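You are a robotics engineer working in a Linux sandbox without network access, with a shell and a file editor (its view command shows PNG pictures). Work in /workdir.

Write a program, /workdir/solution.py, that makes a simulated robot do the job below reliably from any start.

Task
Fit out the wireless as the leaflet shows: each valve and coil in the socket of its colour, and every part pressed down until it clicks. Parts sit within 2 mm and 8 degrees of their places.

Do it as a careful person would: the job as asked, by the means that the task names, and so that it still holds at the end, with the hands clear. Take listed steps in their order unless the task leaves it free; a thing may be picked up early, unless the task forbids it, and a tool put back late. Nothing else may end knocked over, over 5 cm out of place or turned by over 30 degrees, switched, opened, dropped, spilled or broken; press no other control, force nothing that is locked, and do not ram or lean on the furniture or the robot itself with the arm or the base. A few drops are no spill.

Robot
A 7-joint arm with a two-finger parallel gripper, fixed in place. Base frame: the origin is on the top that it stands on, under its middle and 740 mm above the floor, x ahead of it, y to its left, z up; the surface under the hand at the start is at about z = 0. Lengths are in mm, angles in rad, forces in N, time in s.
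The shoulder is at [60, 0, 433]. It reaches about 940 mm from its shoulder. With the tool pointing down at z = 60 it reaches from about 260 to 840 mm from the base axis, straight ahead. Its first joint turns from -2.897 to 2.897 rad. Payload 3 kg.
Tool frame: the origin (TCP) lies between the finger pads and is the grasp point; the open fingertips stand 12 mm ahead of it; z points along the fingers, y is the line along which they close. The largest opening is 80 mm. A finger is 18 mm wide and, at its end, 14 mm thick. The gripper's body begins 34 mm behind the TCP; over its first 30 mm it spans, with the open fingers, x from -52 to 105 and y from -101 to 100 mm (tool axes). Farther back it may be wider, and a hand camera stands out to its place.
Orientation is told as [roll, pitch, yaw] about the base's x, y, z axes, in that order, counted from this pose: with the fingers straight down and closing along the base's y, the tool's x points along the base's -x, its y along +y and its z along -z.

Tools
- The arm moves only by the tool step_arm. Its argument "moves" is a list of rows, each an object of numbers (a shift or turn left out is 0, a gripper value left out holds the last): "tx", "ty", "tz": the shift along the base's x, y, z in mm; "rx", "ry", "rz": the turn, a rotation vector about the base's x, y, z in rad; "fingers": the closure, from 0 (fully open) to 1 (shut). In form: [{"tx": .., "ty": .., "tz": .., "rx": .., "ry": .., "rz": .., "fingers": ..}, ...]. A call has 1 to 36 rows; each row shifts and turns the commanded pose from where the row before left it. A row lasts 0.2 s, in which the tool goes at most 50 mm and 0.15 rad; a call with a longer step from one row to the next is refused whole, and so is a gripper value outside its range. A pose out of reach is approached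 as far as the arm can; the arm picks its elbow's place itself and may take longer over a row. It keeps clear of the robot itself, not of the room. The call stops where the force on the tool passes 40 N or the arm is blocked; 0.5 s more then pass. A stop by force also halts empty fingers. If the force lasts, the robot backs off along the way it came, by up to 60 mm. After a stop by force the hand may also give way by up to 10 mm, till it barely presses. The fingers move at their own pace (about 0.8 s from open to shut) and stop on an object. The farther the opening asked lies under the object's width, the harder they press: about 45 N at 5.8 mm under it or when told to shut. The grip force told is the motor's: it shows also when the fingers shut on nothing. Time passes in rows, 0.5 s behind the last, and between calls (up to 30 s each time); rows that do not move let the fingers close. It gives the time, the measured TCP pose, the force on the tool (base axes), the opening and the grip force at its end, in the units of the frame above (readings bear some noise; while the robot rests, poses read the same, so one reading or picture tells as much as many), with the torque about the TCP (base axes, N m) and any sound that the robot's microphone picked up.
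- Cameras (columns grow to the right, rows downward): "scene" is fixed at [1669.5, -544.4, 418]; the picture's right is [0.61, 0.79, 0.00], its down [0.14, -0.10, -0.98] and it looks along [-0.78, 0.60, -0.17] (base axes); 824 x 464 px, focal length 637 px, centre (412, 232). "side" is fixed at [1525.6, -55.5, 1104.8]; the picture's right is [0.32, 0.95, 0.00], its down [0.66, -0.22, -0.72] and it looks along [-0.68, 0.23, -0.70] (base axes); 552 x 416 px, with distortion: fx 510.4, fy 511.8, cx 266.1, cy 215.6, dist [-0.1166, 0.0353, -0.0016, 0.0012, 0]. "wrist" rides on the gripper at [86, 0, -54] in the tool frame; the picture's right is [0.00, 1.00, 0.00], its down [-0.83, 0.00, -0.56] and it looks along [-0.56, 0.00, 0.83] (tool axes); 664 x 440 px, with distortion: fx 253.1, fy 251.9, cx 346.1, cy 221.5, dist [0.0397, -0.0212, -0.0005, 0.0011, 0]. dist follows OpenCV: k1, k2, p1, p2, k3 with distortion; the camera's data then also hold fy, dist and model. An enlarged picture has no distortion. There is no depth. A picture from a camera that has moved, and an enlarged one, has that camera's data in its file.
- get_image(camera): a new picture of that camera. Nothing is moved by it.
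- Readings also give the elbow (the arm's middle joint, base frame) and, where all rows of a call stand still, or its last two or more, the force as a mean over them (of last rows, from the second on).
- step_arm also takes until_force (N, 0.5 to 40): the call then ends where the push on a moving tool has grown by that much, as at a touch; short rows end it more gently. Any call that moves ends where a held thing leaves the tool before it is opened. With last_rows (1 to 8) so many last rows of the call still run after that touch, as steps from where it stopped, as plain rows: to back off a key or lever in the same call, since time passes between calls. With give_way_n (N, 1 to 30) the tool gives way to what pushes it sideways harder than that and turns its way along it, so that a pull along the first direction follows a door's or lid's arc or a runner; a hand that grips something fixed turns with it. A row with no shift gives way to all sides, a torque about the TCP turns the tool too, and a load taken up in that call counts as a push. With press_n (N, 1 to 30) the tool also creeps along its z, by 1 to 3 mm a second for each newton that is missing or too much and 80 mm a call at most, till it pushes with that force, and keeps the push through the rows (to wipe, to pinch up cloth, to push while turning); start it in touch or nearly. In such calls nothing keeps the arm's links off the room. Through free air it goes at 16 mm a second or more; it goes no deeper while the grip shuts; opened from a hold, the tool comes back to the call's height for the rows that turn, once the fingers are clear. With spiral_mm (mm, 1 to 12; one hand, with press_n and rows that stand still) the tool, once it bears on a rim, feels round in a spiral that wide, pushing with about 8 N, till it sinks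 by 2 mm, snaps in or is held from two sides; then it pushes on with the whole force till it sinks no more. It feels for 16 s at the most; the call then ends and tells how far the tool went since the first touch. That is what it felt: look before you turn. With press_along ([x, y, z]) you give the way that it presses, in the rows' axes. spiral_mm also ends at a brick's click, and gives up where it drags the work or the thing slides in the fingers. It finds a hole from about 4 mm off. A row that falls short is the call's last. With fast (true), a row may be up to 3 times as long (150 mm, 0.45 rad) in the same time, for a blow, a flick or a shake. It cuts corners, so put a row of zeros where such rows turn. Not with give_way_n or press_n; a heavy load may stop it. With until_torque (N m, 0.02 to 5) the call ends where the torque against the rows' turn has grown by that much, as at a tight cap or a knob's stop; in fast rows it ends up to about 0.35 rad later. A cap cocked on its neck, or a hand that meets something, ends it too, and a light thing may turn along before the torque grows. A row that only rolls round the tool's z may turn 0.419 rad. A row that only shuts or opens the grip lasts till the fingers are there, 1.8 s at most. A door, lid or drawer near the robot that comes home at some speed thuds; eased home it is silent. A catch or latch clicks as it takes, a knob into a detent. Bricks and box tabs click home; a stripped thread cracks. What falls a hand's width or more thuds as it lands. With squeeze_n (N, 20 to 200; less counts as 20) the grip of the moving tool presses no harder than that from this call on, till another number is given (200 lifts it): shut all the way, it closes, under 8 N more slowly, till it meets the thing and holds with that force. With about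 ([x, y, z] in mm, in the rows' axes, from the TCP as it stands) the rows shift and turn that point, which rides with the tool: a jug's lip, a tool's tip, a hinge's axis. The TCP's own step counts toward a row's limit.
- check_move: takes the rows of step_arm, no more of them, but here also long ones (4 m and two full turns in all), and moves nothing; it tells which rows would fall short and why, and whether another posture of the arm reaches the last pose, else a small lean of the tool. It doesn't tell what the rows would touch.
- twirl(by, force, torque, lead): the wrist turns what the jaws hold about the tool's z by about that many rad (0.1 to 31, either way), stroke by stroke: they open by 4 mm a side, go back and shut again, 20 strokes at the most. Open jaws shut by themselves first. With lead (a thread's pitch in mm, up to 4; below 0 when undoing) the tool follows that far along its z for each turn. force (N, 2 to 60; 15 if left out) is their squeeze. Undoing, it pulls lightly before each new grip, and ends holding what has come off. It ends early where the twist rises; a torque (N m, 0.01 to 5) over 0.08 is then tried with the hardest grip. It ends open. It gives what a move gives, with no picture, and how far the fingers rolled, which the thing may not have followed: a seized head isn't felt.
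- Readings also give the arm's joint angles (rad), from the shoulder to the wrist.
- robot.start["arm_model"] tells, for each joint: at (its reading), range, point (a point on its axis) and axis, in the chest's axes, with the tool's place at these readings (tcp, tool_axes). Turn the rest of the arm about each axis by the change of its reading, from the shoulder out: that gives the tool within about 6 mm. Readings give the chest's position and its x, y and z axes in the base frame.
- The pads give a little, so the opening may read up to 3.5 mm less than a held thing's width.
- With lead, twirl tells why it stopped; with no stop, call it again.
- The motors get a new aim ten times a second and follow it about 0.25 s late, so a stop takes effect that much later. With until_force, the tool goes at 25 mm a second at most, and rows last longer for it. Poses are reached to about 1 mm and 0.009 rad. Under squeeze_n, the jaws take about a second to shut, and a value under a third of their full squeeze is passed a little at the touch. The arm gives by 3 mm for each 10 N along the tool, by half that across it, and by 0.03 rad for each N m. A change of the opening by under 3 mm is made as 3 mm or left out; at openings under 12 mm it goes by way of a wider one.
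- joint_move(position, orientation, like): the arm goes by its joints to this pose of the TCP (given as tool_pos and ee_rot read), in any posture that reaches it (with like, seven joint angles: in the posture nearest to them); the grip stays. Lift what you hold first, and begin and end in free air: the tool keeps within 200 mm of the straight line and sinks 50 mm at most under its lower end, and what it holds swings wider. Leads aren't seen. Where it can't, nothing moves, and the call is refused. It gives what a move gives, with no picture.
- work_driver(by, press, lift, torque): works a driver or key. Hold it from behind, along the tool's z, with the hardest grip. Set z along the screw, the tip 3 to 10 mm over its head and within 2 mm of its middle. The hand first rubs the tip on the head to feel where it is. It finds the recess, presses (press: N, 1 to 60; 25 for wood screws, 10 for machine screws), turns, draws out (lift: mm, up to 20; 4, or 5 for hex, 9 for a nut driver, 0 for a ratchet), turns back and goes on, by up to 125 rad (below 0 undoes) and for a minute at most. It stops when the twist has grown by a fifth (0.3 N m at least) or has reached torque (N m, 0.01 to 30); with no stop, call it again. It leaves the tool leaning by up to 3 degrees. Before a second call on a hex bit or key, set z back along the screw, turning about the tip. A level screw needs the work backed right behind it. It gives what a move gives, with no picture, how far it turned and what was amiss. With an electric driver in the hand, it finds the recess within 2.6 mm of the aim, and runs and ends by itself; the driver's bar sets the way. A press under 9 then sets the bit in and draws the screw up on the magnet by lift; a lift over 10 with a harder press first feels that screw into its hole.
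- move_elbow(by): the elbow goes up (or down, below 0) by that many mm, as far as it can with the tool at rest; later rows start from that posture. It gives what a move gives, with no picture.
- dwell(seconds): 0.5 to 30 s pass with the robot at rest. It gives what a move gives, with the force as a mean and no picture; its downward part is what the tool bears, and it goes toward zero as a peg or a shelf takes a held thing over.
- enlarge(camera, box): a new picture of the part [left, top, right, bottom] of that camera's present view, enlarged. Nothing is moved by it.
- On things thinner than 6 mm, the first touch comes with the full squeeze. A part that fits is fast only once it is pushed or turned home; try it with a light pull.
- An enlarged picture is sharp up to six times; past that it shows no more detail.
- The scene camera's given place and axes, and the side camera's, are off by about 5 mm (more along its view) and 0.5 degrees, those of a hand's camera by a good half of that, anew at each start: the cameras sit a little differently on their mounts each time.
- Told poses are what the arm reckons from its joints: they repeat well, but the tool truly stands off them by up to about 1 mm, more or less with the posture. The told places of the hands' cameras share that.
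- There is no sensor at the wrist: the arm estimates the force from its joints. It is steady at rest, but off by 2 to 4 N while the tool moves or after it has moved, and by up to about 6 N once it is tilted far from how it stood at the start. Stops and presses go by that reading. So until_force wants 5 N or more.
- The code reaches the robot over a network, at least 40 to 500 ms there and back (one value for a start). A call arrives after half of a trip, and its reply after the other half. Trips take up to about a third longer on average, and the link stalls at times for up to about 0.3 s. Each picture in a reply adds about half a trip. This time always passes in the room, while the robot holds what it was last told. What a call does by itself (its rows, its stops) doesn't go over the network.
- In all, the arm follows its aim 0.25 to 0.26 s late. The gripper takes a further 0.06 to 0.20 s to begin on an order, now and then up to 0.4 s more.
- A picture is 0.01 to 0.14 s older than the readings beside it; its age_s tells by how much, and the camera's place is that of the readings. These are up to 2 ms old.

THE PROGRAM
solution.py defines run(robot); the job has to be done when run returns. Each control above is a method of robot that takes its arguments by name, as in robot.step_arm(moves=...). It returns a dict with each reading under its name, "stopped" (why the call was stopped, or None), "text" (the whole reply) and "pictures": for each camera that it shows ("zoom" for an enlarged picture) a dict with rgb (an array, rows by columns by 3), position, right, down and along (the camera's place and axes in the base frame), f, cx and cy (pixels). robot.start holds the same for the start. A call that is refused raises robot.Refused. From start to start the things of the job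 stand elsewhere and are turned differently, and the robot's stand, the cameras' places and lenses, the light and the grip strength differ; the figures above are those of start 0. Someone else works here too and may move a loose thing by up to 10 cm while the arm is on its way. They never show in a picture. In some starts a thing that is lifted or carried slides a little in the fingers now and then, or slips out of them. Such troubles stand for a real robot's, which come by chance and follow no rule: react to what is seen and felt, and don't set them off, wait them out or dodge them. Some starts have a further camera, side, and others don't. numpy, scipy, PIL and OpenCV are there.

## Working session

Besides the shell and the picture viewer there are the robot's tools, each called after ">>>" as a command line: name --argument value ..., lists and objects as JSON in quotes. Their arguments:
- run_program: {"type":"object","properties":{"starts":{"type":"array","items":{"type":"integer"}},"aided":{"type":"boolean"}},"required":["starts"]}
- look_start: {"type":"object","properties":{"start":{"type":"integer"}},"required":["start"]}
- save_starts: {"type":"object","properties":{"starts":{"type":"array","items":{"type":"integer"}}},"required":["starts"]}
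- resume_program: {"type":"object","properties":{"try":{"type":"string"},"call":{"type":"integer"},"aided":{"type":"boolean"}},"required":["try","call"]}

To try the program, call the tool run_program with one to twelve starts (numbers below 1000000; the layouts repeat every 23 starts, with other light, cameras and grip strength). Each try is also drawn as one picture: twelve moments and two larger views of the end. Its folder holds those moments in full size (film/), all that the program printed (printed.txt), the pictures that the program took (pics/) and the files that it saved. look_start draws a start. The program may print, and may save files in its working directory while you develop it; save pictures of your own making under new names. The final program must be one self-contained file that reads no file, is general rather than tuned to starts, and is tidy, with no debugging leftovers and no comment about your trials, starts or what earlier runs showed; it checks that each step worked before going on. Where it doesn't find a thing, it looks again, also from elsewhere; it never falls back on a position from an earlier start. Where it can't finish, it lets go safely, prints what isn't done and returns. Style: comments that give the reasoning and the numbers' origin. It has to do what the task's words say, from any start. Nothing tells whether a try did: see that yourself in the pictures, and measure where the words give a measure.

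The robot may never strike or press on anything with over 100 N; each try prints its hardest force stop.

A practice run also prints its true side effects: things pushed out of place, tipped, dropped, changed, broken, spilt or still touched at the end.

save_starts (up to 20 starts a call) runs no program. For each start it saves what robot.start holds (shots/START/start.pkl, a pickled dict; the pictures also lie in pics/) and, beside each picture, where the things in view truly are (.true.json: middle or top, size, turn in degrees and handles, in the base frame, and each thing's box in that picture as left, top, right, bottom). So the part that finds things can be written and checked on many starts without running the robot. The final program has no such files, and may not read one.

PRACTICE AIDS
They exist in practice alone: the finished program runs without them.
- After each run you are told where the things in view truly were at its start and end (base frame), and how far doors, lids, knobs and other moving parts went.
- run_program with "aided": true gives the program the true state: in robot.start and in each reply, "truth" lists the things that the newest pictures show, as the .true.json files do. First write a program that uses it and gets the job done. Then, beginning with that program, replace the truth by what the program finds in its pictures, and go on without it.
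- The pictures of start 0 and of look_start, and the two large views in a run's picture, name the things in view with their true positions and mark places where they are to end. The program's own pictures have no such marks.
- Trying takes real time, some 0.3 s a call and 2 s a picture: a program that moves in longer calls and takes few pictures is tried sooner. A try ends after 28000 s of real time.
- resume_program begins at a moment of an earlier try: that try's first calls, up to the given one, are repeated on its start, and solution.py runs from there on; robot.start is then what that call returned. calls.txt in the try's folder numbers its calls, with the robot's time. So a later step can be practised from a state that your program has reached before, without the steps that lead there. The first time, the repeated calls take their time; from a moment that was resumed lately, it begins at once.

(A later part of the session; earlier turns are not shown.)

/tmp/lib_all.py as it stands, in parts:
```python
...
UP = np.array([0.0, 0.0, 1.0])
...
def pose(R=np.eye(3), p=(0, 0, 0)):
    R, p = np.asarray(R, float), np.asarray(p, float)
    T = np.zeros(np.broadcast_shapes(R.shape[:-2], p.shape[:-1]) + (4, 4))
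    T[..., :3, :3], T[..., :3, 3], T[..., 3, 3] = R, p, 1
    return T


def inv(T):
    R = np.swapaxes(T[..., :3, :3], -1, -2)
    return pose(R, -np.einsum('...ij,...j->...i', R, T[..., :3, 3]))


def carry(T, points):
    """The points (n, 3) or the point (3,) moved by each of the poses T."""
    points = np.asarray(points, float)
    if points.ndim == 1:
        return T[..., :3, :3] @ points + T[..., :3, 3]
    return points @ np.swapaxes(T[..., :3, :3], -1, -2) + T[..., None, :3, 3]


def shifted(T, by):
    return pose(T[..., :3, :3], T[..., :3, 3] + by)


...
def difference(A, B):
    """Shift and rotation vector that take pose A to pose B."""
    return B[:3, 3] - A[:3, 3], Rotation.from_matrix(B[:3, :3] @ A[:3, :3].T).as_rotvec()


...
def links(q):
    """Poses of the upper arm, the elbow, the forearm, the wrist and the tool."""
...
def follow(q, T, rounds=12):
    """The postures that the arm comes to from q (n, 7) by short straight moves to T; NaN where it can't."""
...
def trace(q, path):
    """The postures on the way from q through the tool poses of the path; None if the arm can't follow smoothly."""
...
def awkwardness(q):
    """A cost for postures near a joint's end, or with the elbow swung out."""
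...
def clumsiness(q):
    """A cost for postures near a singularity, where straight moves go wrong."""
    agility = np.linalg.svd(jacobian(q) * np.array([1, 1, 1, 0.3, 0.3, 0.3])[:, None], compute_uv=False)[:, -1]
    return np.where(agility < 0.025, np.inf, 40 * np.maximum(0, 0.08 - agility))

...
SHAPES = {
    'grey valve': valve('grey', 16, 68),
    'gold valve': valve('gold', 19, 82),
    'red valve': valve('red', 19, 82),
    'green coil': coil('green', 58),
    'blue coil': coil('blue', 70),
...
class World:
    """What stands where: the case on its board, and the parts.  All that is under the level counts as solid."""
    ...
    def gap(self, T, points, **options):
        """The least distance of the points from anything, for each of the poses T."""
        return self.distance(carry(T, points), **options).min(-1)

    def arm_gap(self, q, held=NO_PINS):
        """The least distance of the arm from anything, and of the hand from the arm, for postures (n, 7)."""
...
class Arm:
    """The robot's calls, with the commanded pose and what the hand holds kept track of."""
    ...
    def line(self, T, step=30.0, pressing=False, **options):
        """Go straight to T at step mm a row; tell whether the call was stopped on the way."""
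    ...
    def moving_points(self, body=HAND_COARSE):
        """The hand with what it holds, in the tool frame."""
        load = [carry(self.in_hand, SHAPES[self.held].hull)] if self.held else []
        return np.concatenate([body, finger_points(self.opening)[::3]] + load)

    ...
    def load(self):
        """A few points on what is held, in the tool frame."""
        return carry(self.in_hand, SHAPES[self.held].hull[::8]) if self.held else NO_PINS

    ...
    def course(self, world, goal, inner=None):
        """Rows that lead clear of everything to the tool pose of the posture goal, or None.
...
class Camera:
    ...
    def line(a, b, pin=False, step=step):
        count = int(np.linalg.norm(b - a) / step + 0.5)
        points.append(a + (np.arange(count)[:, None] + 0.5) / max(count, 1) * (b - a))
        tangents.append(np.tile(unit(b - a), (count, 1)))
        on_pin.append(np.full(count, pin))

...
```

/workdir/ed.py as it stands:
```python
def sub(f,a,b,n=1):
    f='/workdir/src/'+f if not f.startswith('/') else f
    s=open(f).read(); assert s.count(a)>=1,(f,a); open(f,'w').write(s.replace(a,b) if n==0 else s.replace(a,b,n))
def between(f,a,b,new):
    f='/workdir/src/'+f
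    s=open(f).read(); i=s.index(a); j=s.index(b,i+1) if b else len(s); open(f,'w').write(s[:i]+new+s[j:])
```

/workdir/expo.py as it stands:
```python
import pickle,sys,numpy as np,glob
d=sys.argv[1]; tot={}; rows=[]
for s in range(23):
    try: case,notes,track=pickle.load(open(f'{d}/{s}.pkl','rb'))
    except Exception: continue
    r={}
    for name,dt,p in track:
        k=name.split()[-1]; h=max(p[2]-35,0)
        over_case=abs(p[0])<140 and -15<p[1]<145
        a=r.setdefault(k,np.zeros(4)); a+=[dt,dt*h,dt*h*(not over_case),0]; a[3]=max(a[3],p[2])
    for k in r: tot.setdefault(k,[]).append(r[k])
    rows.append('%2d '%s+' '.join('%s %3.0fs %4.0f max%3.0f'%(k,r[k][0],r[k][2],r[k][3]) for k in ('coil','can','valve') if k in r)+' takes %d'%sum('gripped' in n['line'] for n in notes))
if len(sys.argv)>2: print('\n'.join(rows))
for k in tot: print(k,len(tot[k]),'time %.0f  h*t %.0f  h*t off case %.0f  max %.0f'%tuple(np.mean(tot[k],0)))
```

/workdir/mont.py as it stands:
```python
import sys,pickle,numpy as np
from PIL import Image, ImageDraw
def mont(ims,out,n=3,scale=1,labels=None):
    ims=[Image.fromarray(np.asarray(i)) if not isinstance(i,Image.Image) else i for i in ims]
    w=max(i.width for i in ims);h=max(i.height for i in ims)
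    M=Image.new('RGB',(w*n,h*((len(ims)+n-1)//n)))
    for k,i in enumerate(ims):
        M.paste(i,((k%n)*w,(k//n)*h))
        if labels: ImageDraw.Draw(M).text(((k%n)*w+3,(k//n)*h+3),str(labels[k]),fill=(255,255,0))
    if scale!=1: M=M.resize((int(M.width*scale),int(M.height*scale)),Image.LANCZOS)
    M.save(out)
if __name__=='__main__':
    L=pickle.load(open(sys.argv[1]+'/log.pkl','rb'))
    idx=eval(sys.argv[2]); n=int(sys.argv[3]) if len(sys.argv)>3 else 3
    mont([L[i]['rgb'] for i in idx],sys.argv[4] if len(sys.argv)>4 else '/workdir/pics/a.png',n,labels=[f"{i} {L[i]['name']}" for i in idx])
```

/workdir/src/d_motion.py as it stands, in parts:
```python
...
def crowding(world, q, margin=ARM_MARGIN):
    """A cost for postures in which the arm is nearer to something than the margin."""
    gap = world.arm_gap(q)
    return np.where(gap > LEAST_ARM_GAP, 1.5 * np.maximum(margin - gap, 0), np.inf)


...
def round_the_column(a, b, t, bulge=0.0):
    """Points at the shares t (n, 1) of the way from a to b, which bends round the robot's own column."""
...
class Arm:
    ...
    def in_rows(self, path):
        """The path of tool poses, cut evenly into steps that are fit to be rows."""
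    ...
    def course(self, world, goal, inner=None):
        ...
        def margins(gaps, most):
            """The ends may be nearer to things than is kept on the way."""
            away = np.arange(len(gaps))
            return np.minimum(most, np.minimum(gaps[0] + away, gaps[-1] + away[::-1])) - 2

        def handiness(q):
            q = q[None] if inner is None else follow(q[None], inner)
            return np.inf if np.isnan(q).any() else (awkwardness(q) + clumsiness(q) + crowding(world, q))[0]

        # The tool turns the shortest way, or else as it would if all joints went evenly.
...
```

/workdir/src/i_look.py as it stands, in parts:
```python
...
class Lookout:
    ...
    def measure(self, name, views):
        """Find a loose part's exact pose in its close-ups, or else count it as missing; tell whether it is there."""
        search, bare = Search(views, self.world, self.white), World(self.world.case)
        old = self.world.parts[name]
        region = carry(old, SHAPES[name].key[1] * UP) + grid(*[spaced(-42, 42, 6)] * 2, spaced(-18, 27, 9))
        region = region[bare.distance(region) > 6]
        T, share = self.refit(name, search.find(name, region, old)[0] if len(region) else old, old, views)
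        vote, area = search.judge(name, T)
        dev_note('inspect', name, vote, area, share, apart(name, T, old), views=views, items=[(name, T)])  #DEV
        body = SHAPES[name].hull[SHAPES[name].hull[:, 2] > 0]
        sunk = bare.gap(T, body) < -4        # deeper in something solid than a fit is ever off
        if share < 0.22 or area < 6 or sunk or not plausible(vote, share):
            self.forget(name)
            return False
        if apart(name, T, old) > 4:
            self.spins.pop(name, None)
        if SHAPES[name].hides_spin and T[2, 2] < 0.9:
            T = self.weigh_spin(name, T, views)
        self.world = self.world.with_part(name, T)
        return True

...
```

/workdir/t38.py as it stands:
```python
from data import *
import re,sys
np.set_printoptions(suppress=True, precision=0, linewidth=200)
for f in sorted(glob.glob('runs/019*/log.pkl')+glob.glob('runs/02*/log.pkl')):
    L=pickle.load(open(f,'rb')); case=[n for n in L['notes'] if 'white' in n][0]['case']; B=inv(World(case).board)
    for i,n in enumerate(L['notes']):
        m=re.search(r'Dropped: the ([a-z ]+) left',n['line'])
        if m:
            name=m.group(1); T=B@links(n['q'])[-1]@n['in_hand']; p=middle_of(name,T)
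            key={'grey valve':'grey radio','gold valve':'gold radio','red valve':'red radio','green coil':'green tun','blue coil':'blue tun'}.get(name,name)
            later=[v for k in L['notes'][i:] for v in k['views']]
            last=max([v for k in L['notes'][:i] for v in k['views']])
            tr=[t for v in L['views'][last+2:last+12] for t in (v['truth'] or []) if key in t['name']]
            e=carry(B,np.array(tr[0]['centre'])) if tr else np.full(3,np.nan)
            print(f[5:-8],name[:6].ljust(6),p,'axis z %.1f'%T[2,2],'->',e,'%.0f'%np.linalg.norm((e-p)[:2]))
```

```bash
cd /workdir && cat > e9.py <<'E'
from ed import *
sub('src/i_look.py',"sunk = bare.gap(T, body) < -4        # deeper in something solid than a fit is ever off","sunk = bare.gap(T, body) < -7        # deeper in something solid than a fit is ever off")
sub('src/d_motion.py',"""            q = q[None] if inner is None else follow(q[None], inner)
            return np.inf if np.isnan(q).any() else (awkwardness(q) + clumsiness(q) + crowding(world, q))[0]
""","""            on_arrival = min(crowding(world, q[None])[0], 30)
            q = q[None] if inner is None else follow(q[None], inner)
            if np.isnan(q).any():
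                return np.inf
            return (awkwardness(q) + clumsiness(q))[0] + max(crowding(world, q)[0], on_arrival)
""")
E
PYTHONPATH=. python e9.py; python expo.py fk0 v; python t38.py 2>&1 | tail -50
```

```text
 0 coil  28s 1828 max218 can  11s  421 max223 valve  54s 1808 max168 takes 11
 1 coil  37s 2760 max204 can  12s  347 max228 valve  47s 1769 max181 takes 12
 2 coil  30s 1865 max216 can  11s  238 max228 valve  39s 1570 max200 takes 10
 3 coil  19s  968 max172 can  11s  607 max245 valve  39s 1053 max169 takes 11
 4 coil  26s 1088 max174 can  11s  420 max221 valve  33s 1246 max218 takes 10
 5 coil  25s 1212 max182 can  10s  436 max225 valve  33s 1398 max167 takes 11
 6 can  17s  989 max265 valve  29s  819 max273 takes 4
 7 coil  20s  853 max165 can  14s  255 max226 valve  46s 1635 max191 takes 10
 8 coil  19s  727 max148 can  19s  930 max221 valve  43s 1923 max223 takes 13
 9 coil  39s 2364 max185 can  12s  237 max225 valve  25s  670 max160 takes 10
10 coil  28s 1007 max184 can  10s  208 max223 valve  33s  967 max234 takes 10
11 coil  35s 1782 max185 can  12s  207 max225 valve  43s 1483 max155 takes 12
12 coil  23s 1515 max219 can  10s  175 max225 valve  24s  720 max157 takes 10
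13 coil  22s 1367 max282 can  18s  798 max244 valve  35s 1225 max209 takes 11
14 coil  18s  798 max184 can  17s  384 max224 valve  32s 1032 max223 takes 8
15 coil  20s  718 max147 can  13s  306 max223 valve  47s 2056 max203 takes 14
16 coil  32s 1753 max261 can  12s  641 max224 valve  35s 2375 max239 takes 10
17 coil  34s 3496 max587 can  12s  637 max225 valve  25s  935 max228 takes 9
18 coil  23s  999 max164 can  11s  133 max225 valve  33s 1313 max173 takes 9
19 coil  22s 1517 max271 can  14s  407 max227 valve  33s 1132 max253 takes 9
20 coil  29s 1039 max148 can  10s  216 max222 valve  33s 1254 max207 takes 11
21 coil  27s 2022 max219 can  11s  248 max224 valve  48s 2313 max305 takes 10
22 coil  24s 1020 max173 can   9s  342 max221 valve  54s 3137 max227 takes 11
valve 23 time 38  h*t 3152  h*t off case 1471  max 207
can 23 time 12  h*t 1522  h*t off case 417  max 228
aerial 22 time 13  h*t 919  h*t off case 495  max 190
coil 22 time 26  h*t 2354  h*t off case 1486  max 213
knob 22 time 13  h*t 1187  h*t off case 595  max 194
021_start14 grey v [-193.  -94.   95.] axis z -0.0 -> [-163.  -45.   26.] 58
021_start14 grey v [-171.  -71.  138.] axis z 0.4 -> [-223.  -93.   28.] 56
021_start14 red va [  18. -102.   91.] axis z 0.9 -> [ 40. -57.  33.] 50
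021_start14 red va [-49.  25. 197.] axis z 0.9 -> [-295.  -50.   29.] 257
021_start14 aerial [228.  18. 101.] axis z 0.6 -> [249.  10.  26.] 23
021_start14 aerial [-398. -285.   87.] axis z -0.1 -> [-399. -286.   12.] 1
021_start14 aerial [-289. -211.   81.] axis z 0.1 -> [-263. -252.   12.] 48
021_start14 blue c [ -3.  17. 170.] axis z 1.0 -> [ 76. -40.  29.] 97
021_start2 grey v [-94. -25. 182.] axis z -0.2 -> [-167.  -47.   26.] 77
021_start2 grey v [-361. -248.   49.] axis z 0.0 -> [-353. -234.   16.] 17
021_start2 can    [-153.   -1.  175.] axis z -0.0 -> [-178.  -10.   36.] 27
021_start2 gold v [-171. -156.   96.] axis z 0.2 -> [-277. -307.   19.] 185
021_start2 gold v [-260. -277.   62.] axis z -0.0 -> [-210. -307.   19.] 59
021_start2 aerial [180. -64.  92.] axis z 0.6 -> [199. -40.  23.] 30
021_start2 green  [-168. -236.   55.] axis z -0.0 -> [-194. -254.   19.] 32
021_start2 green  [-165. -159.   83.] axis z 0.4 -> [-215. -263.   19.] 116
021_start2 green  [-313. -263.   47.] axis z -0.0 -> [-339. -269.   19.] 26
021_start7 grey v [-134. -208.   72.] axis z 0.1 -> [ -99. -204.   16.] 36
021_start7 can    [-156.   -8.  137.] axis z -0.1 -> [-309.  -51.   36.] 159
021_start7 red va [   2. -119.   89.] axis z -0.0 -> [  29. -112.   43.] 28
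021_start7 red va [-96. -20. 147.] axis z -0.1 -> [-12. -44.  29.] 87
021_start7 red va [-200.  -34.   56.] axis z 0.0 -> [-200.  -30.   29.] 4
021_start7 red va [-45. -51. 211.] axis z -0.2 -> [-18. -43.  29.] 28
021_start7 aerial [217. -70.  65.] axis z -0.4 -> [245. -54.  28.] 33
021_start7 aerial [246. -54.  52.] axis z 0.0 -> [246. -56.  28.] 2
021_start7 aerial [180. -65.  84.] axis z 0.3 -> [219. -59.  35.] 39
021_start7 aerial [-113. -114.  116.] axis z 0.4 -> [-113.  -89.   28.] 25
021_start7 aerial [-271. -247.   47.] axis z -0.1 -> [-251. -217.   17.] 35
021_start7 green  [  -0. -140.  108.] axis z 0.0 -> [  10. -150.   29.] 15
021_start7 blue c [ -6. -39. 169.] axis z 1.0 -> [ 43. -60.  29.] 53
021_start7 knob   [-187.  -87.  147.] axis z 1.0 -> [-187.   -7.   27.] 80
021_start9 grey v [-66.  54. 173.] axis z 1.0 -> [-66.  53. 108.] 1
021_start9 gold v [-15.  55. 157.] axis z 0.9 -> [-24.  66.  87.] 15
021_start9 gold v [-26.  82. 182.] axis z 0.4 -> [ 6. 79. 88.] 31
021_start9 aerial [ 41. -76. 117.] axis z 0.9 -> [ 66. -37.  63.] 46
021_start9 aerial [ 93.  51. 169.] axis z 0.9 -> [97. 65. 84.] 15
021_start9 aerial [100.  75. 185.] axis z 0.4 -> [101.  72.  84.] 2
022_start7 knob   [-307. -277.   54.] axis z 1.0 -> [-330. -297.   14.] 30
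025_start2300 blue c [ -79. -134.  197.] axis z -0.4 -> [  249. -1204.  -699.] 1119
025_start2302 grey v [-98. -94. 100.] axis z -0.2 -> [-244.  -41.   27.] 155
025_start2302 gold v [-196. -203.   49.] axis z 0.1 -> [-198. -201.   20.] 3
026_start4605 green  [  91. -193.   49.] axis z 0.2 -> [ 379. -361.   20.] 333
026_start4606 grey v [-216. -105.   49.] axis z 0.0 -> [-212. -101.   26.] 6
026_start4616 grey v [-98. 104. 144.] axis z 1.0 -> [-96. 302.  16.] 197
026_start4616 blue c [-105. -113.  125.] axis z 0.5 -> [-933. -348. -721.] 861
026_start4617 can    [-173.   16.  144.] axis z 0.0 -> [-200.   68.   36.] 58
026_start4617 aerial [ 268. -302.   54.] axis z -0.3 -> [ 286. -314.   12.] 22
026_start4618 green  [-225. -111.   57.] axis z -0.0 -> [-228. -118.   29.] 8
026_start4618 blue c [ 150. -120.  105.] axis z 0.8 -> [212. -58.  29.] 87
026_start4619 grey v [-151. -157.   74.] axis z 0.0 -> [-138. -150.   32.] 15Traceback (most recent call last):
  File "/workdir/e9.py", line 2, in <module>
    sub('src/i_look.py',"sunk = bare.gap(T, body) < -4        # deeper in something solid than a fit is ever off","sunk = bare.gap(T, body) < -7        # deeper in something solid than a fit is ever off")
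    ~~~^^^^^^^^^^^^^^^^^^^^^^^^^^^^^^^^^^^^^^^^^^^^^^^^^^^^^^^^^^^^^^^^^^^^^^^^^^^^^^^^^^^^^^^^^^^^^^^^^^^^^^^^^^^^^^^^^^^^^^^^^^^^^^^^^^^^^^^^^^^^^^^^^^^^^^^^^^^^^^^^^^^^^^^^^^^^^^^^^^^^^^^^^^^^^^^^^^^^^
  File "/workdir/ed.py", line 3, in sub
    s=open(f).read(); assert s.count(a)>=1,(f,a); open(f,'w').write(s.replace(a,b) if n==0 else s.replace(a,b,n))
      ~~~~^^^
FileNotFoundError: [Errno 2] No such file or directory: '/workdir/src/src/i_look.py'
```

```bash
cd /workdir && sed -i "s#'src/#'#" e9.py && PYTHONPATH=. python e9.py; cat > t43.py <<'E'
import pickle,sys,numpy as np,cv2
d=sys.argv[1]; kind=sys.argv[2]
img=np.full((4*300,6*330,3),255,np.uint8)
for s in range(23):
    case,notes,track=pickle.load(open(f'{d}/{s}.pkl','rb'))
    o=np.array([(s%6)*330+165,(s//6)*300+130]); k=0.33
    P=lambda x,y:tuple(np.round(o+k*np.array([x,-y])).astype(int).tolist())
    cv2.rectangle(img,P(-310,-165),P(310,165),(180,180,180),1); cv2.rectangle(img,P(-140,-15),P(140,145),(0,0,0),1); cv2.rectangle(img,P(-190,-127),P(190,-82),(120,120,120),1)
    cv2.line(img,P(-480,-425),P(480,-425),(0,0,0),1)
    B=np.linalg.inv(case); b=B[:3,3]+[0,65,0]; cv2.circle(img,P(b[0],b[1]),8,(0,0,0),1)
    cv2.putText(img,str(s),P(-450,300),0,0.6,(0,0,0),1)
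    for name,dt,p in track:
        if kind in name:
            h=np.clip((p[2]-40)/160,0,1); c=cv2.applyColorMap(np.uint8([[h*255]]),cv2.COLORMAP_JET)[0,0].tolist()
            cv2.circle(img,P(p[0],p[1]),2,c,-1)
cv2.imwrite('pics/a.png',img)
E
python t43.py fk0 coil
```

```text
(no output)
```

View /workdir/pics/a.png

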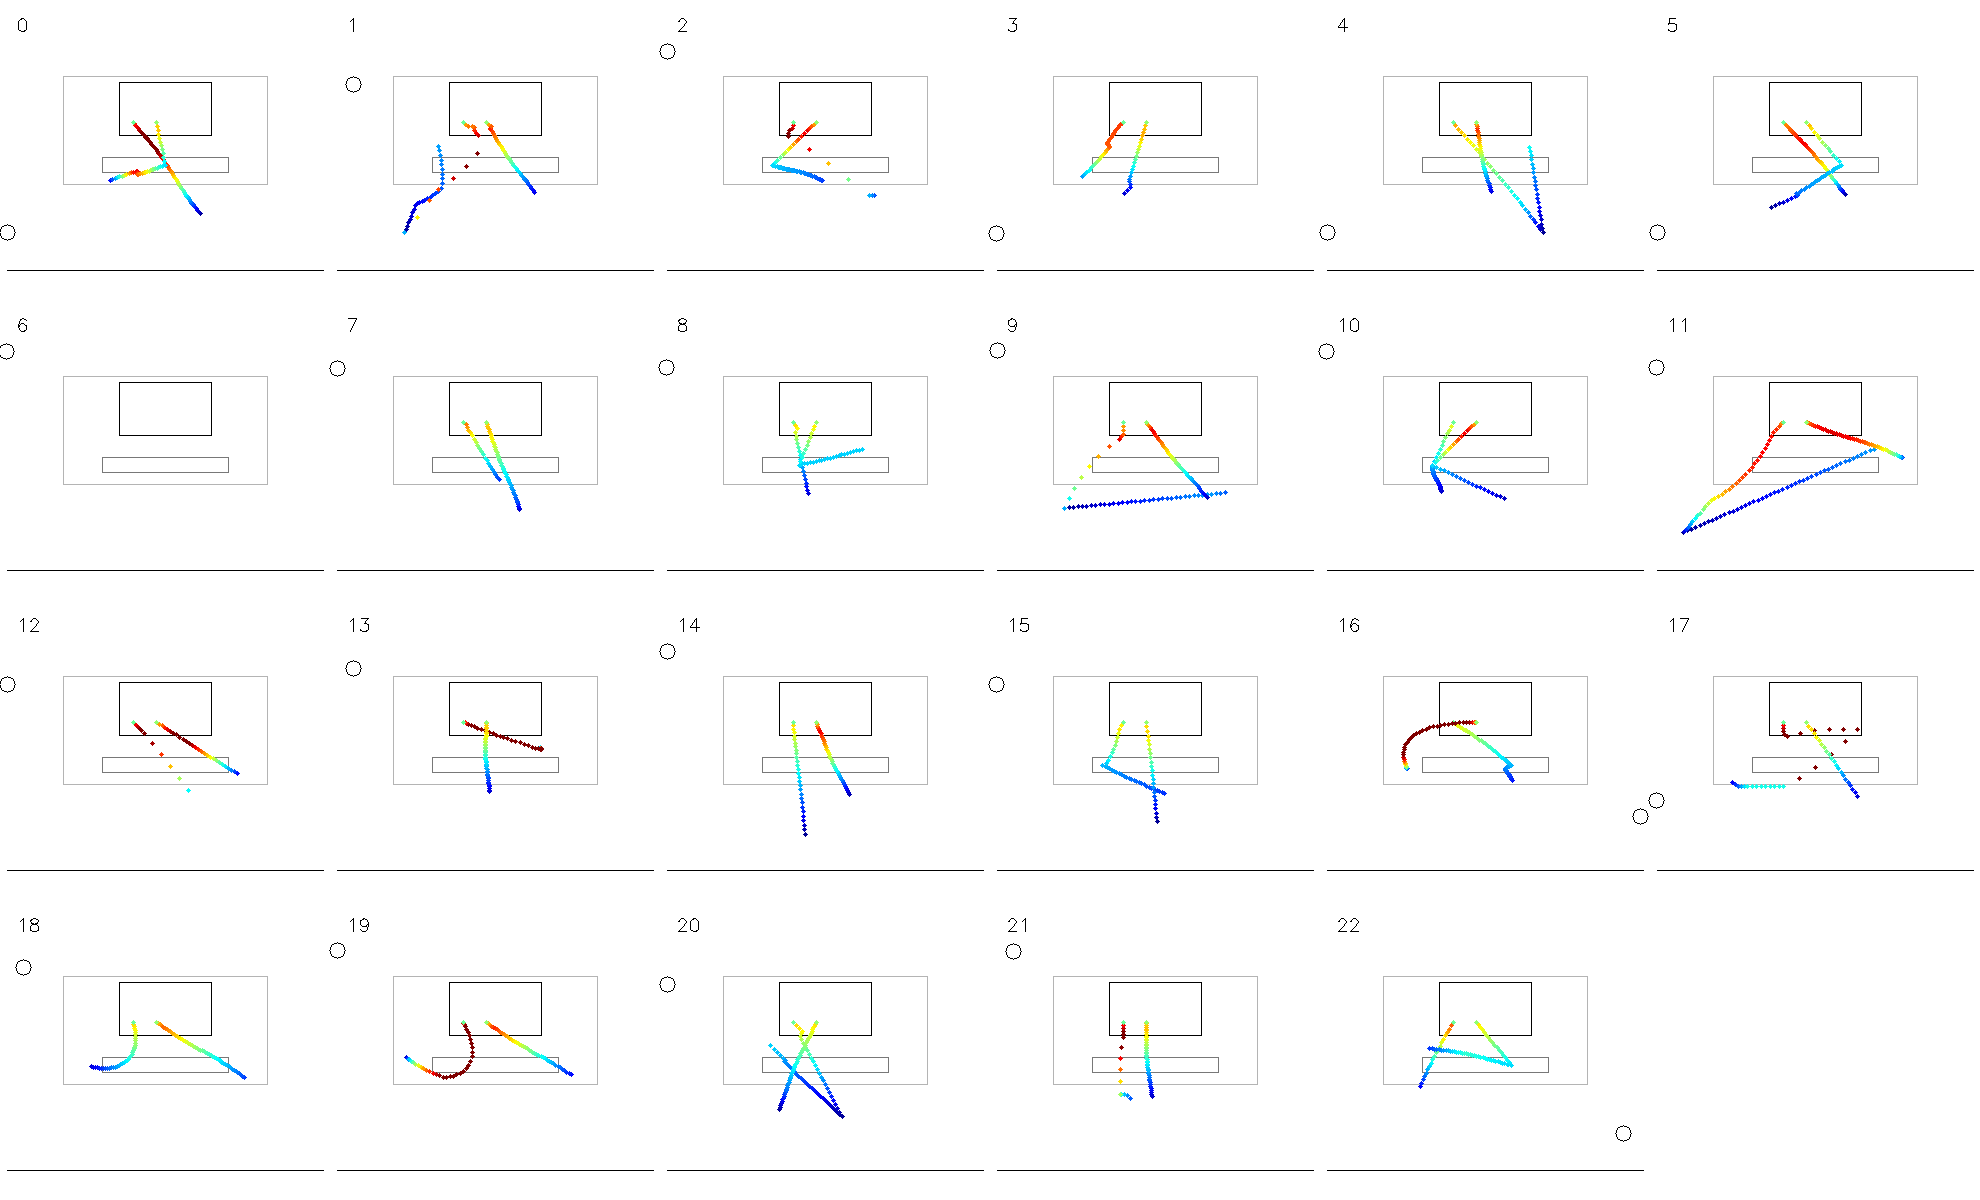

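```bash
cd /workdir && cat > e10.py <<'E'
from ed import *
between('d_motion.py',"        for (bulge, extra), R in itertools.product(((0, 0), (0, 70)","            q = trace(self.q, rows)\n","""        # A way bulges outward and arches upward by so many mm.  A load stays down for as long as it can.
        ways = [(0, 0, True)] * bool(self.held) + [(0, 0, False), (0, 70, False), (90, 30, False), (90, 150, False)]
        for (bulge, arch, stay_down), R in itertools.product(ways, turnings):
            line = round_the_column(a, b, t, bulge)
            if stay_down:
                line[1:-1, 2] = min(a[2], b[2])
            path = pose(R, line) @ inv(middle)
            path[0] = self.aim
            gaps = world.gap(path, points)
            margin = margins(gaps, 20)
            low = gaps < margin
            free = world.gap(shifted(path[low, None], lifts[:, None] * UP), points) > margin[low, None]
            if not free[:, -1].all():
                continue
            lift = arch * np.sqrt(np.sin(np.pi * t[:, 0]).clip(0))
            lift[low] = np.maximum(lift[low], lifts[len(lifts) - free[:, ::-1].argmin(1)])
            # A few rounds take the corners off; many make the way like a string drawn taut over the obstacles.
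            z = line[:, 2] + lift
            for _ in range(3 if stay_down else len(t) ** 2):
                z[1:-1] = np.maximum(z[1:-1], (z[:-2] + z[2:]) / 2)
            rows = self.in_rows(shifted(path, np.outer(z - line[:, 2], UP)))
""")
E
cat ed.py; PYTHONPATH=. python e10.py; sed -n '/def course/,/return None/p' src/d_motion.py
```

```text
def sub(f,a,b,n=1):
    f='/workdir/src/'+f if not f.startswith('/') else f
    s=open(f).read(); assert s.count(a)>=1,(f,a); open(f,'w').write(s.replace(a,b) if n==0 else s.replace(a,b,n))
def between(f,a,b,new):
    f='/workdir/src/'+f
    s=open(f).read(); i=s.index(a); j=s.index(b,i+1) if b else len(s); open(f,'w').write(s[:i]+new+s[j:])
    def course(self, world, goal, inner=None):
        """Rows that lead clear of everything to the tool pose of the posture goal, or None.

        The way is as low as things allow, so that what is carried has not far to fall.  In straight moves the
        arm picks its posture itself; that has to be about as good as the goal, or as what the goal leads to
        at the pose inner.
        """
        points, ends = self.moving_points(), np.stack([self.aim, links(goal)[-1]])
        middle = pose(p=self.load.mean(0) if self.held else np.zeros(3))
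        (a, b), twist = (ends @ middle)[:, :3, 3], difference(*ends)[1]
        t = np.linspace(0, 1, int((np.linalg.norm(b - a) + 200 * np.abs(goal - self.q).max()) / 25) + 3)[:, None]
        lifts = np.arange(0, 330, 12.0)

        def margins(gaps, most):
            """The ends may be nearer to things than is kept on the way."""
            away = np.arange(len(gaps))
            return np.minimum(most, np.minimum(gaps[0] + away, gaps[-1] + away[::-1])) - 2

        def handiness(q):
            on_arrival = min(crowding(world, q[None])[0], 30)
            q = q[None] if inner is None else follow(q[None], inner)
            if np.isnan(q).any():
                return np.inf
            return (awkwardness(q) + clumsiness(q))[0] + max(crowding(world, q)[0], on_arrival)

        # The tool turns the shortest way, or else as it would if all joints went evenly.
        turnings = (Rotation.from_rotvec(t * twist).as_matrix() @ ends[0, :3, :3],
                    links(self.q + t * (goal - self.q))[-1][:, :3, :3])
        # A way bulges outward and arches upward by so many mm.  A load stays down for as long as it can.
        ways = [(0, 0, True)] * bool(self.held) + [(0, 0, False), (0, 70, False), (90, 30, False), (90, 150, False)]
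        for (bulge, arch, stay_down), R in itertools.product(ways, turnings):
            line = round_the_column(a, b, t, bulge)
            if stay_down:
                line[1:-1, 2] = min(a[2], b[2])
            path = pose(R, line) @ inv(middle)
            path[0] = self.aim
            gaps = world.gap(path, points)
            margin = margins(gaps, 20)
            low = gaps < margin
            free = world.gap(shifted(path[low, None], lifts[:, None] * UP), points) > margin[low, None]
            if not free[:, -1].all():
                continue
            lift = arch * np.sqrt(np.sin(np.pi * t[:, 0]).clip(0))
            lift[low] = np.maximum(lift[low], lifts[len(lifts) - free[:, ::-1].argmin(1)])
            # A few rounds take the corners off; many make the way like a string drawn taut over the obstacles.
            z = line[:, 2] + lift
            for _ in range(3 if stay_down else len(t) ** 2):
                z[1:-1] = np.maximum(z[1:-1], (z[:-2] + z[2:]) / 2)
            rows = self.in_rows(shifted(path, np.outer(z - line[:, 2], UP)))
            q = trace(self.q, rows)
            if q is None or not handiness(q[-1]) < max(handiness(goal), 1) + 1:
                continue
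            gaps, arm_gaps = world.gap(rows, points), world.arm_gap(q, self.load)
            if ((gaps > margins(gaps, 12) - 1) & (arm_gaps > margins(arm_gaps, 20))).all():
                return rows
        return None
```

```bash
cd /workdir && (python fake.py 0 11 0 real > o1.txt 2>&1 & python fake.py 12 22 0 real > o2.txt 2>&1; wait); cat o1.txt o2.txt
```

```text
Still running in the background as job /tmp/bash_jobs.1000/8c252aa6f8bc (pid 11051).
```

```bash
cd /workdir; cat o1.txt o2.txt; ps aux | grep fake | head
```

```text
0 real0 OK  drops 0 takes 11 push 0 touch 0 0 cpu 122 
1 real1 OK  drops 0 takes 12 push 3 touch 0 0 cpu 259 
2 real2 OK  drops 0 takes 10 push 0 touch 0 0 cpu 120 
3 real3 OK  drops 0 takes 11 push 1 touch 0 0 cpu 116 
4 real4 OK  drops 0 takes 10 push 1 touch 0 0 cpu 108 
5 real5 OK  drops 0 takes 11 push 0 touch 0 0 cpu 104 
6 real6 OK  drops 0 takes 12 push 0 touch 4 -4 cpu 114 
7 real7 OK  drops 0 takes 10 push 0 touch 0 0 cpu 97 
8 real8 OK  drops 0 takes 13 push 1 touch 0 0 cpu 237 
9 real9 OK  drops 0 takes 10 push 0 touch 0 0 cpu 103 
10 real10 OK  drops 0 takes 10 push 0 touch 1 -1 cpu 95 
12 real12 OK  drops 0 takes 10 push 0 touch 4 -5 cpu 107 
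13 real13 OK  drops 0 takes 11 push 0 touch 0 0 cpu 111 
14 real14 OK  drops 0 takes 8 push 0 touch 0 0 cpu 69 
15 real15 OK  drops 0 takes 14 push 0 touch 0 0 cpu 135 
16 real16 OK  drops 0 takes 10 push 0 touch 0 0 cpu 112 
17 real17 OK  drops 0 takes 9 push 0 touch 0 0 cpu 81 
18 real18 OK  drops 0 takes 9 push 0 touch 0 0 cpu 96 
19 real19 OK  drops 0 takes 9 push 0 touch 0 0 cpu 89 
20 real20 OK  drops 0 takes 11 push 1 touch 0 0 cpu 122 
21 real21 OK  drops 0 takes 10 push 0 touch 0 0 cpu 85 
22 real22 OK  drops 0 takes 11 push 1 touch 0 0 cpu 124 
agent    11480  0.0  0.0   4320  2656 ?        S    18:19   0:00 grep fake
```

```bash
cd /workdir && sleep 60; tail -1 o1.txt; python expo.py fk v; grep -c swing fk/?.txt fk/1?.txt fk/2[012].txt | tr '\n' ' '; echo; grep -c swing fk0/?.txt fk0/1?.txt fk0/2[012].txt | tr '\n' ' '; grep TOUCH fk/6.txt fk/10.txt fk/12.txt; python t43.py fk coil
```

```text
10 real10 OK  drops 0 takes 10 push 0 touch 1 -1 cpu 95 
 0 coil  28s 1608 max219 can  11s  362 max226 valve  54s 1432 max168 takes 11
 1 coil  37s 2519 max204 can  12s  348 max220 valve  48s 1436 max181 takes 12
 2 coil  31s 1785 max216 can  11s  250 max225 valve  39s 1361 max197 takes 10
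 3 coil  19s  771 max173 can  12s  663 max310 valve  39s  858 max169 takes 11
 4 coil  26s  796 max170 can  11s  419 max220 valve  34s 1002 max211 takes 10
 5 coil  25s 1106 max185 can  11s  617 max250 valve  33s 1328 max167 takes 11
 6 coil  19s  796 max201 can  10s  187 max225 valve  49s 2070 max237 takes 12
 7 coil  21s  682 max164 can  14s  256 max227 valve  47s 1173 max189 takes 10
 8 coil  19s  724 max148 can  20s  800 max220 valve  43s 1874 max215 takes 13
 9 coil  28s  704 max190 can  12s  227 max220 valve  25s  555 max160 takes 10
10 coil  28s  979 max179 can  10s  181 max225 valve  34s  786 max223 takes 10
11 coil  35s 1782 max185 can  12s  207 max225 valve  43s 1483 max155 takes 12
12 coil  24s 1462 max219 can  10s  169 max220 valve  25s  675 max153 takes 10
13 coil  25s 1289 max211 can  18s  827 max244 valve  35s  906 max203 takes 11
14 coil  18s  546 max183 can  17s  342 max226 valve  32s  960 max223 takes 8
15 coil  21s  645 max147 can  13s  473 max228 valve  47s 1860 max195 takes 14
16 coil  32s 1701 max261 can  12s  599 max226 valve  37s 2312 max239 takes 10
17 coil  23s 1193 max198 can  12s  595 max226 valve  25s  922 max228 takes 9
18 coil  23s  771 max171 can  11s  124 max220 valve  33s 1203 max167 takes 9
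19 coil  22s 1386 max271 can  14s  363 max220 valve  33s 1055 max253 takes 9
20 coil  30s  841 max148 can  11s  283 max224 valve  40s 1914 max249 takes 11
21 coil  23s 1571 max299 can  11s  230 max221 valve  48s 2148 max305 takes 10
22 coil  25s  897 max173 can   9s  329 max221 valve  45s 1609 max243 takes 11
valve 23 time 39  h*t 3046  h*t off case 1344  max 206
can 23 time 12  h*t 1481  h*t off case 385  max 229
aerial 23 time 13  h*t 902  h*t off case 470  max 190
coil 23 time 25  h*t 1835  h*t off case 1155  max 196
knob 23 time 13  h*t 1042  h*t off case 452  max 188
fk/0.txt:0 fk/1.txt:4 fk/2.txt:1 fk/3.txt:0 fk/4.txt:2 fk/5.txt:1 fk/6.txt:3 fk/7.txt:0 fk/8.txt:1 fk/9.txt:2 fk/10.txt:0 fk/11.txt:3 fk/12.txt:5 fk/13.txt:1 fk/14.txt:1 fk/15.txt:0 fk/16.txt:3 fk/17.txt:0 fk/18.txt:1 fk/19.txt:0 fk/20.txt:3 fk/21.txt:1 fk/22.txt:3 
fk0/0.txt:0 fk0/1.txt:3 fk0/2.txt:1 fk0/3.txt:0 fk0/4.txt:2 fk0/5.txt:1 fk0/6.txt:2 fk0/7.txt:0 fk0/8.txt:1 fk0/9.txt:3 fk0/10.txt:0 fk0/11.txt:3 fk0/12.txt:5 fk0/13.txt:0 fk0/14.txt:1 fk0/15.txt:0 fk0/16.txt:3 fk0/17.txt:1 fk0/18.txt:1 fk0/19.txt:0 fk0/20.txt:2 fk0/21.txt:2 fk0/22.txt:4 fk/6.txt:128 t238 ## TOUCH row -1.23 45.00 press 
fk/6.txt:130 t239 ## TOUCH row -2.73 45.00 press 
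fk/6.txt:132 t239 ## TOUCH row -4.23 45.00 press 
fk/6.txt:134 t240 ## TOUCH row -4.25 45.00 seat 
fk/10.txt:159 t302 ## TOUCH row -1.27 34.19 seat 
fk/12.txt:70 t166 ## TOUCH row -1.23 45.00 press 
fk/12.txt:72 t166 ## TOUCH row -2.73 45.00 press 
fk/12.txt:74 t167 ## TOUCH row -4.23 45.00 press 
fk/12.txt:76 t168 ## TOUCH row -5.03 45.00 seat 
```

View /workdir/pics/a.png

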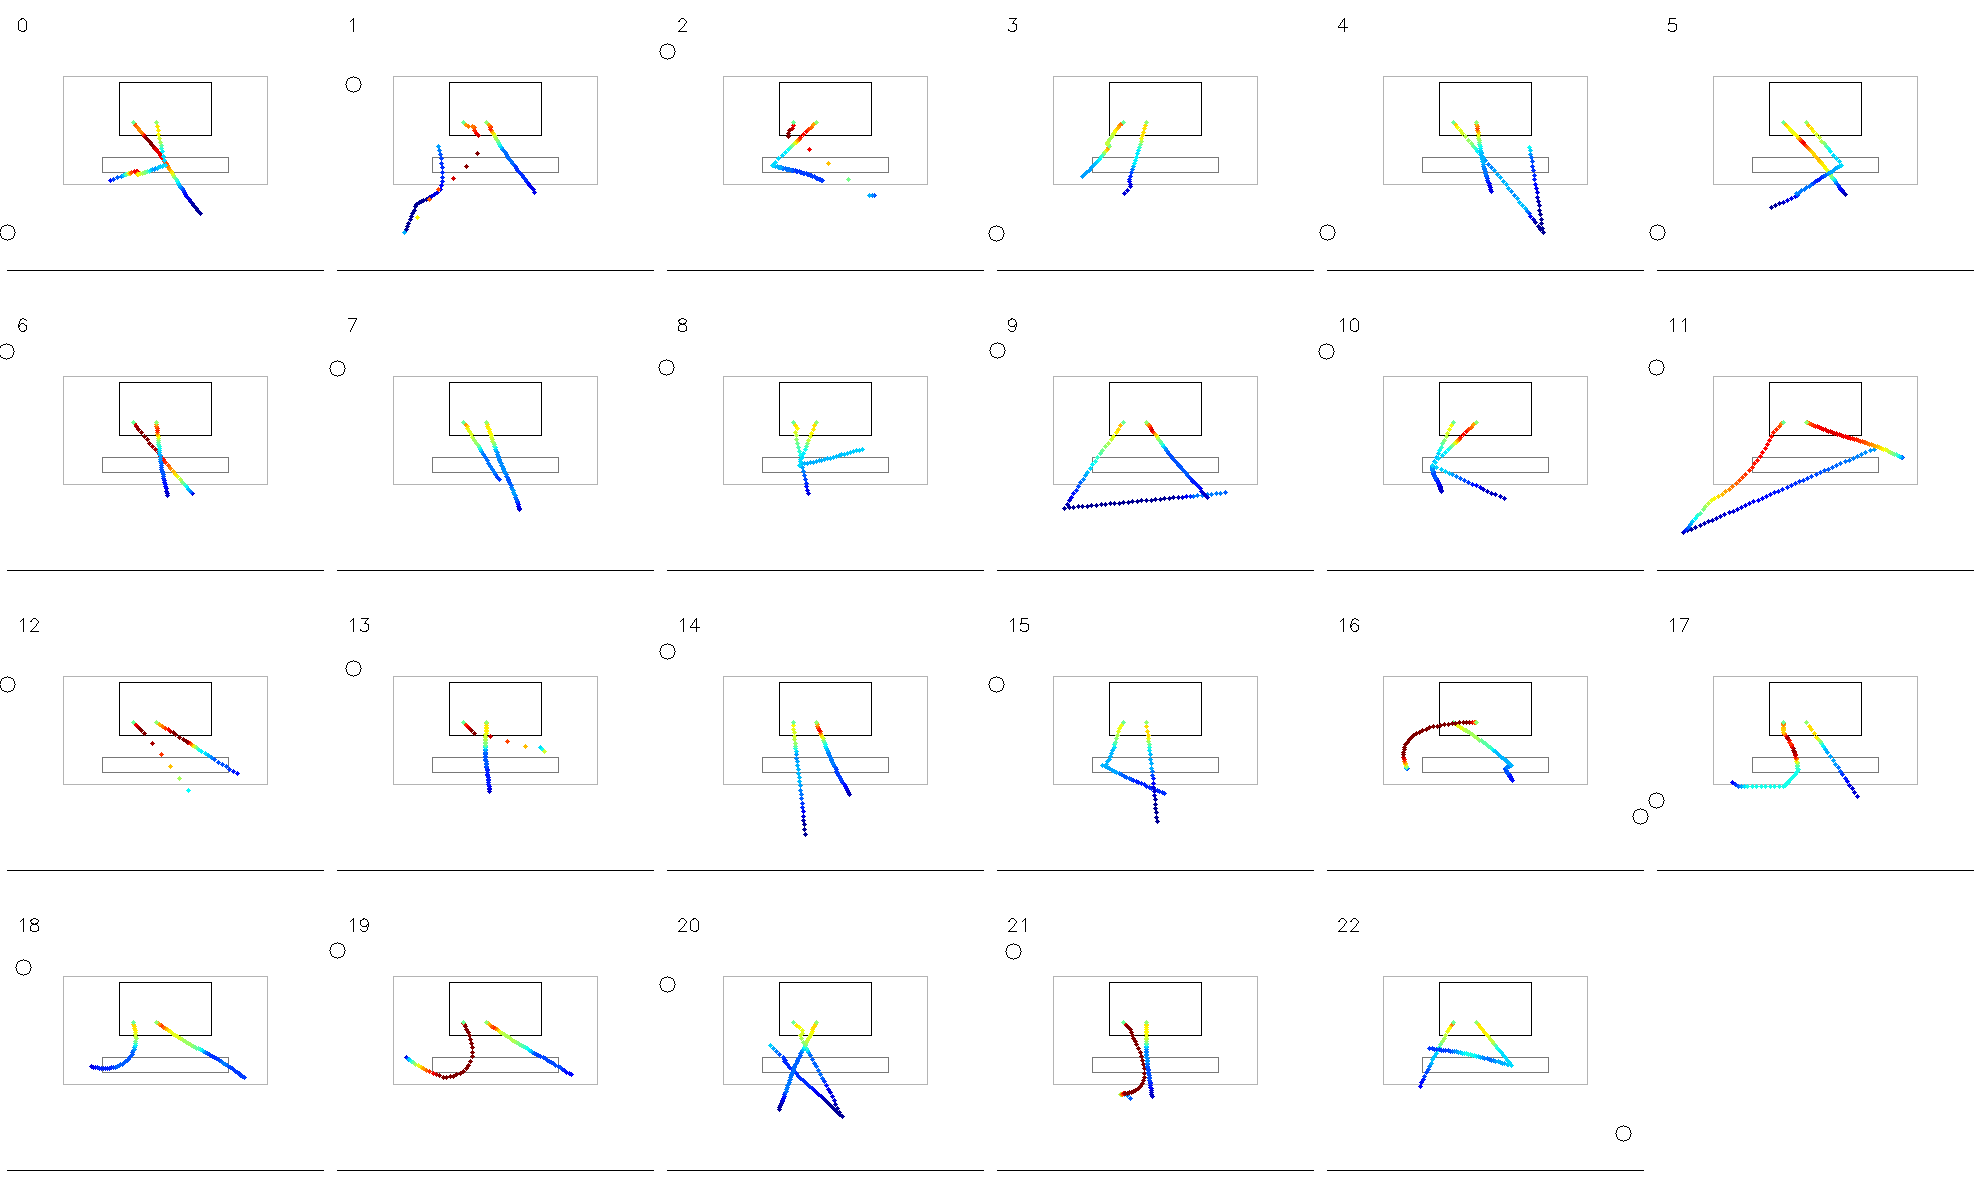

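```bash
cd /workdir && cat o1.txt | tail -1; cat > t44.py <<'E'
# rebuild the held carries from the fake logs: note 'seat costs'/'park' -> next 'outside'
from data import *
C=[]
for s in range(23):
    case,notes,track=pickle.load(open(f'fk/{s}.pkl','rb')); name=None
    for k,n in enumerate(notes):
        w=n['line'].split()
        if w[2]=='held' and 'gripped' in notes[k-1]['line']+notes[k-2]['line']:
            name=w[3]+' '+w[4] if w[4] in('valve','coil') else w[3]
            o=next(m for m in notes[k:] if 'outside' in m['line'])
            C.append(dict(s=s,case=case,parts=n['parts'],name=name,q=n['q'],in_hand=o['in_hand'],goal=o['q']))
pickle.dump(C,open('carries.pkl','wb')); print(len(C))
E
python t44.py; cat > t45.py <<'E'
from data import *
import time,sys
C=pickle.load(open('carries.pkl','rb'))
def arm_of(c):
    a=Arm.__new__(Arm); a.q=c['q']; a.aim=a.tool=links(a.q)[-1]; a.held=c['name']; a.in_hand=c['in_hand']; a.opening=34; return a
def expo(a,W,rows):
    p=carry(inv(W.board),carry(rows@a.in_hand,SHAPES[a.held].middle)); over=(abs(p[:,0])<140)&(p[:,1]>-15)&(p[:,1]<145)
    return 0.2*(np.maximum(p[:,2]-35,0)*~over).sum()
def variant(self,world,goal,bulge,haste,which,aside=0):
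    points, ends = self.moving_points(), np.stack([self.aim, links(goal)[-1]])
    middle = pose(p=self.load.mean(0))
    (a, b), twist = (ends @ middle)[:, :3, 3], difference(*ends)[1]
    t = np.linspace(0, 1, int((np.linalg.norm(b - a) + 200 * np.abs(goal - self.q).max()) / 25) + 3)[:, None]
    lifts = np.arange(0, 330, 12.0)
    def margins(gaps, most):
        away = np.arange(len(gaps))
        return np.minimum(most, np.minimum(gaps[0] + away, gaps[-1] + away[::-1])) - 2
    R=(Rotation.from_rotvec(t * twist).as_matrix() @ ends[0, :3, :3],links(self.q + t * (goal - self.q))[-1][:, :3, :3])[which]
    u=t**haste if haste>=1 else 1-(1-t)**(1/haste)
    line=round_the_column(a,b,u,bulge); line+=-aside*np.sin(np.pi*t)*world.board[:3,1]; line[1:-1,2]=min(a[2],b[2])
    path=pose(R,line)@inv(middle); path[0]=self.aim
    gaps = world.gap(path, points); margin = margins(gaps, 20); low = gaps < margin
    free = world.gap(shifted(path[low, None], lifts[:, None] * UP), points) > margin[low, None]
    if not free[:, -1].all(): return
    z=line[:,2].copy(); z[low]+=lifts[len(lifts) - free[:, ::-1].argmin(1)]
    for _ in range(3): z[1:-1] = np.maximum(z[1:-1], (z[:-2] + z[2:]) / 2)
    rows = self.in_rows(shifted(path, np.outer(z - line[:, 2], UP))); q = trace(self.q, rows)
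    h=lambda q:(awkwardness(q[None])+clumsiness(q[None])+crowding(world,q[None]))[0]
    if q is None or not h(q[-1])<max(h(goal),1)+1: return
    gaps, arm_gaps = world.gap(rows, points), world.arm_gap(q, self.load)
    if ((gaps > margins(gaps, 12) - 1) & (arm_gaps > margins(arm_gaps, 20))).all(): return rows
V=[(b,h,w,s) for b,s in((0,0),(90,0),(0,100)) for h in (1,2.5,0.4) for w in (0,1)]
out=[]
for c in C:
    if 'coil' not in c['name'] and 'valve' not in c['name']: continue
    a=arm_of(c); W=World(c['case'],c['parts']); r=a.course(W,c['goal'])
    e=[np.nan if r is None else expo(a,W,r)]
    for v in V:
        r=variant(a,W,c['goal'],*v); e.append(np.nan if r is None else expo(a,W,r))
    out.append((c['s'],c['name'],np.array(e)))
pickle.dump((V,out),open('t45.pkl','wb'))
E
time python t45.py; cat > t46.py <<'E'
import pickle,numpy as np
V,out=pickle.load(open('t45.pkl','rb'))
for kind in ('coil','valve'):
    E=np.array([e for s,n,e in out if kind in n]); E=np.where(np.isnan(E),np.inf,E); E[:,0]=np.minimum(E[:,0],1300)
    print(kind,len(E),'now %.0f'%E[:,0].mean(),'swing',(E[:,0]==1300).sum(),'best %.0f'%E.min(1).mean(),'swing',(E.min(1)==1300).sum())
    for label,f in (('even',lambda v:v[1]==1 and v[0]==0 and v[3]==0),('timing',lambda v:v[0]==0 and v[3]==0),('early',lambda v:v[0]==0 and v[3]==0 and v[1]>=1),('bulge',lambda v:v[3]==0 and v[1]==1),('aside',lambda v:v[0]==0 and v[1]==1),('timing+bulge',lambda v:v[3]==0),('timing+aside',lambda v:v[0]==0)):
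        m=E[:,[0]+[k+1 for k,v in enumerate(V) if f(v)]].min(1); print('  ',label,'%.0f'%m.mean(),(m==1300).sum())
E
python t46.py
```

```text
10 real10 OK  drops 0 takes 10 push 0 touch 1 -1 cpu 95 
244
coil 60 now 423 swing 7 best 340 swing 6
   even 422 7
   timing 362 6
   early 399 6
   bulge 406 7
   aside 398 7
   timing+bulge 351 6
   timing+aside 349 6
valve 93 now 304 swing 4 best 232 swing 4
   even 303 4
   timing 250 4
   early 299 4
   bulge 293 4
   aside 294 4
   timing+bulge 246 4
   timing+aside 235 4
real	4m5.334s
user	4m18.742s
sys	0m0.537s
```

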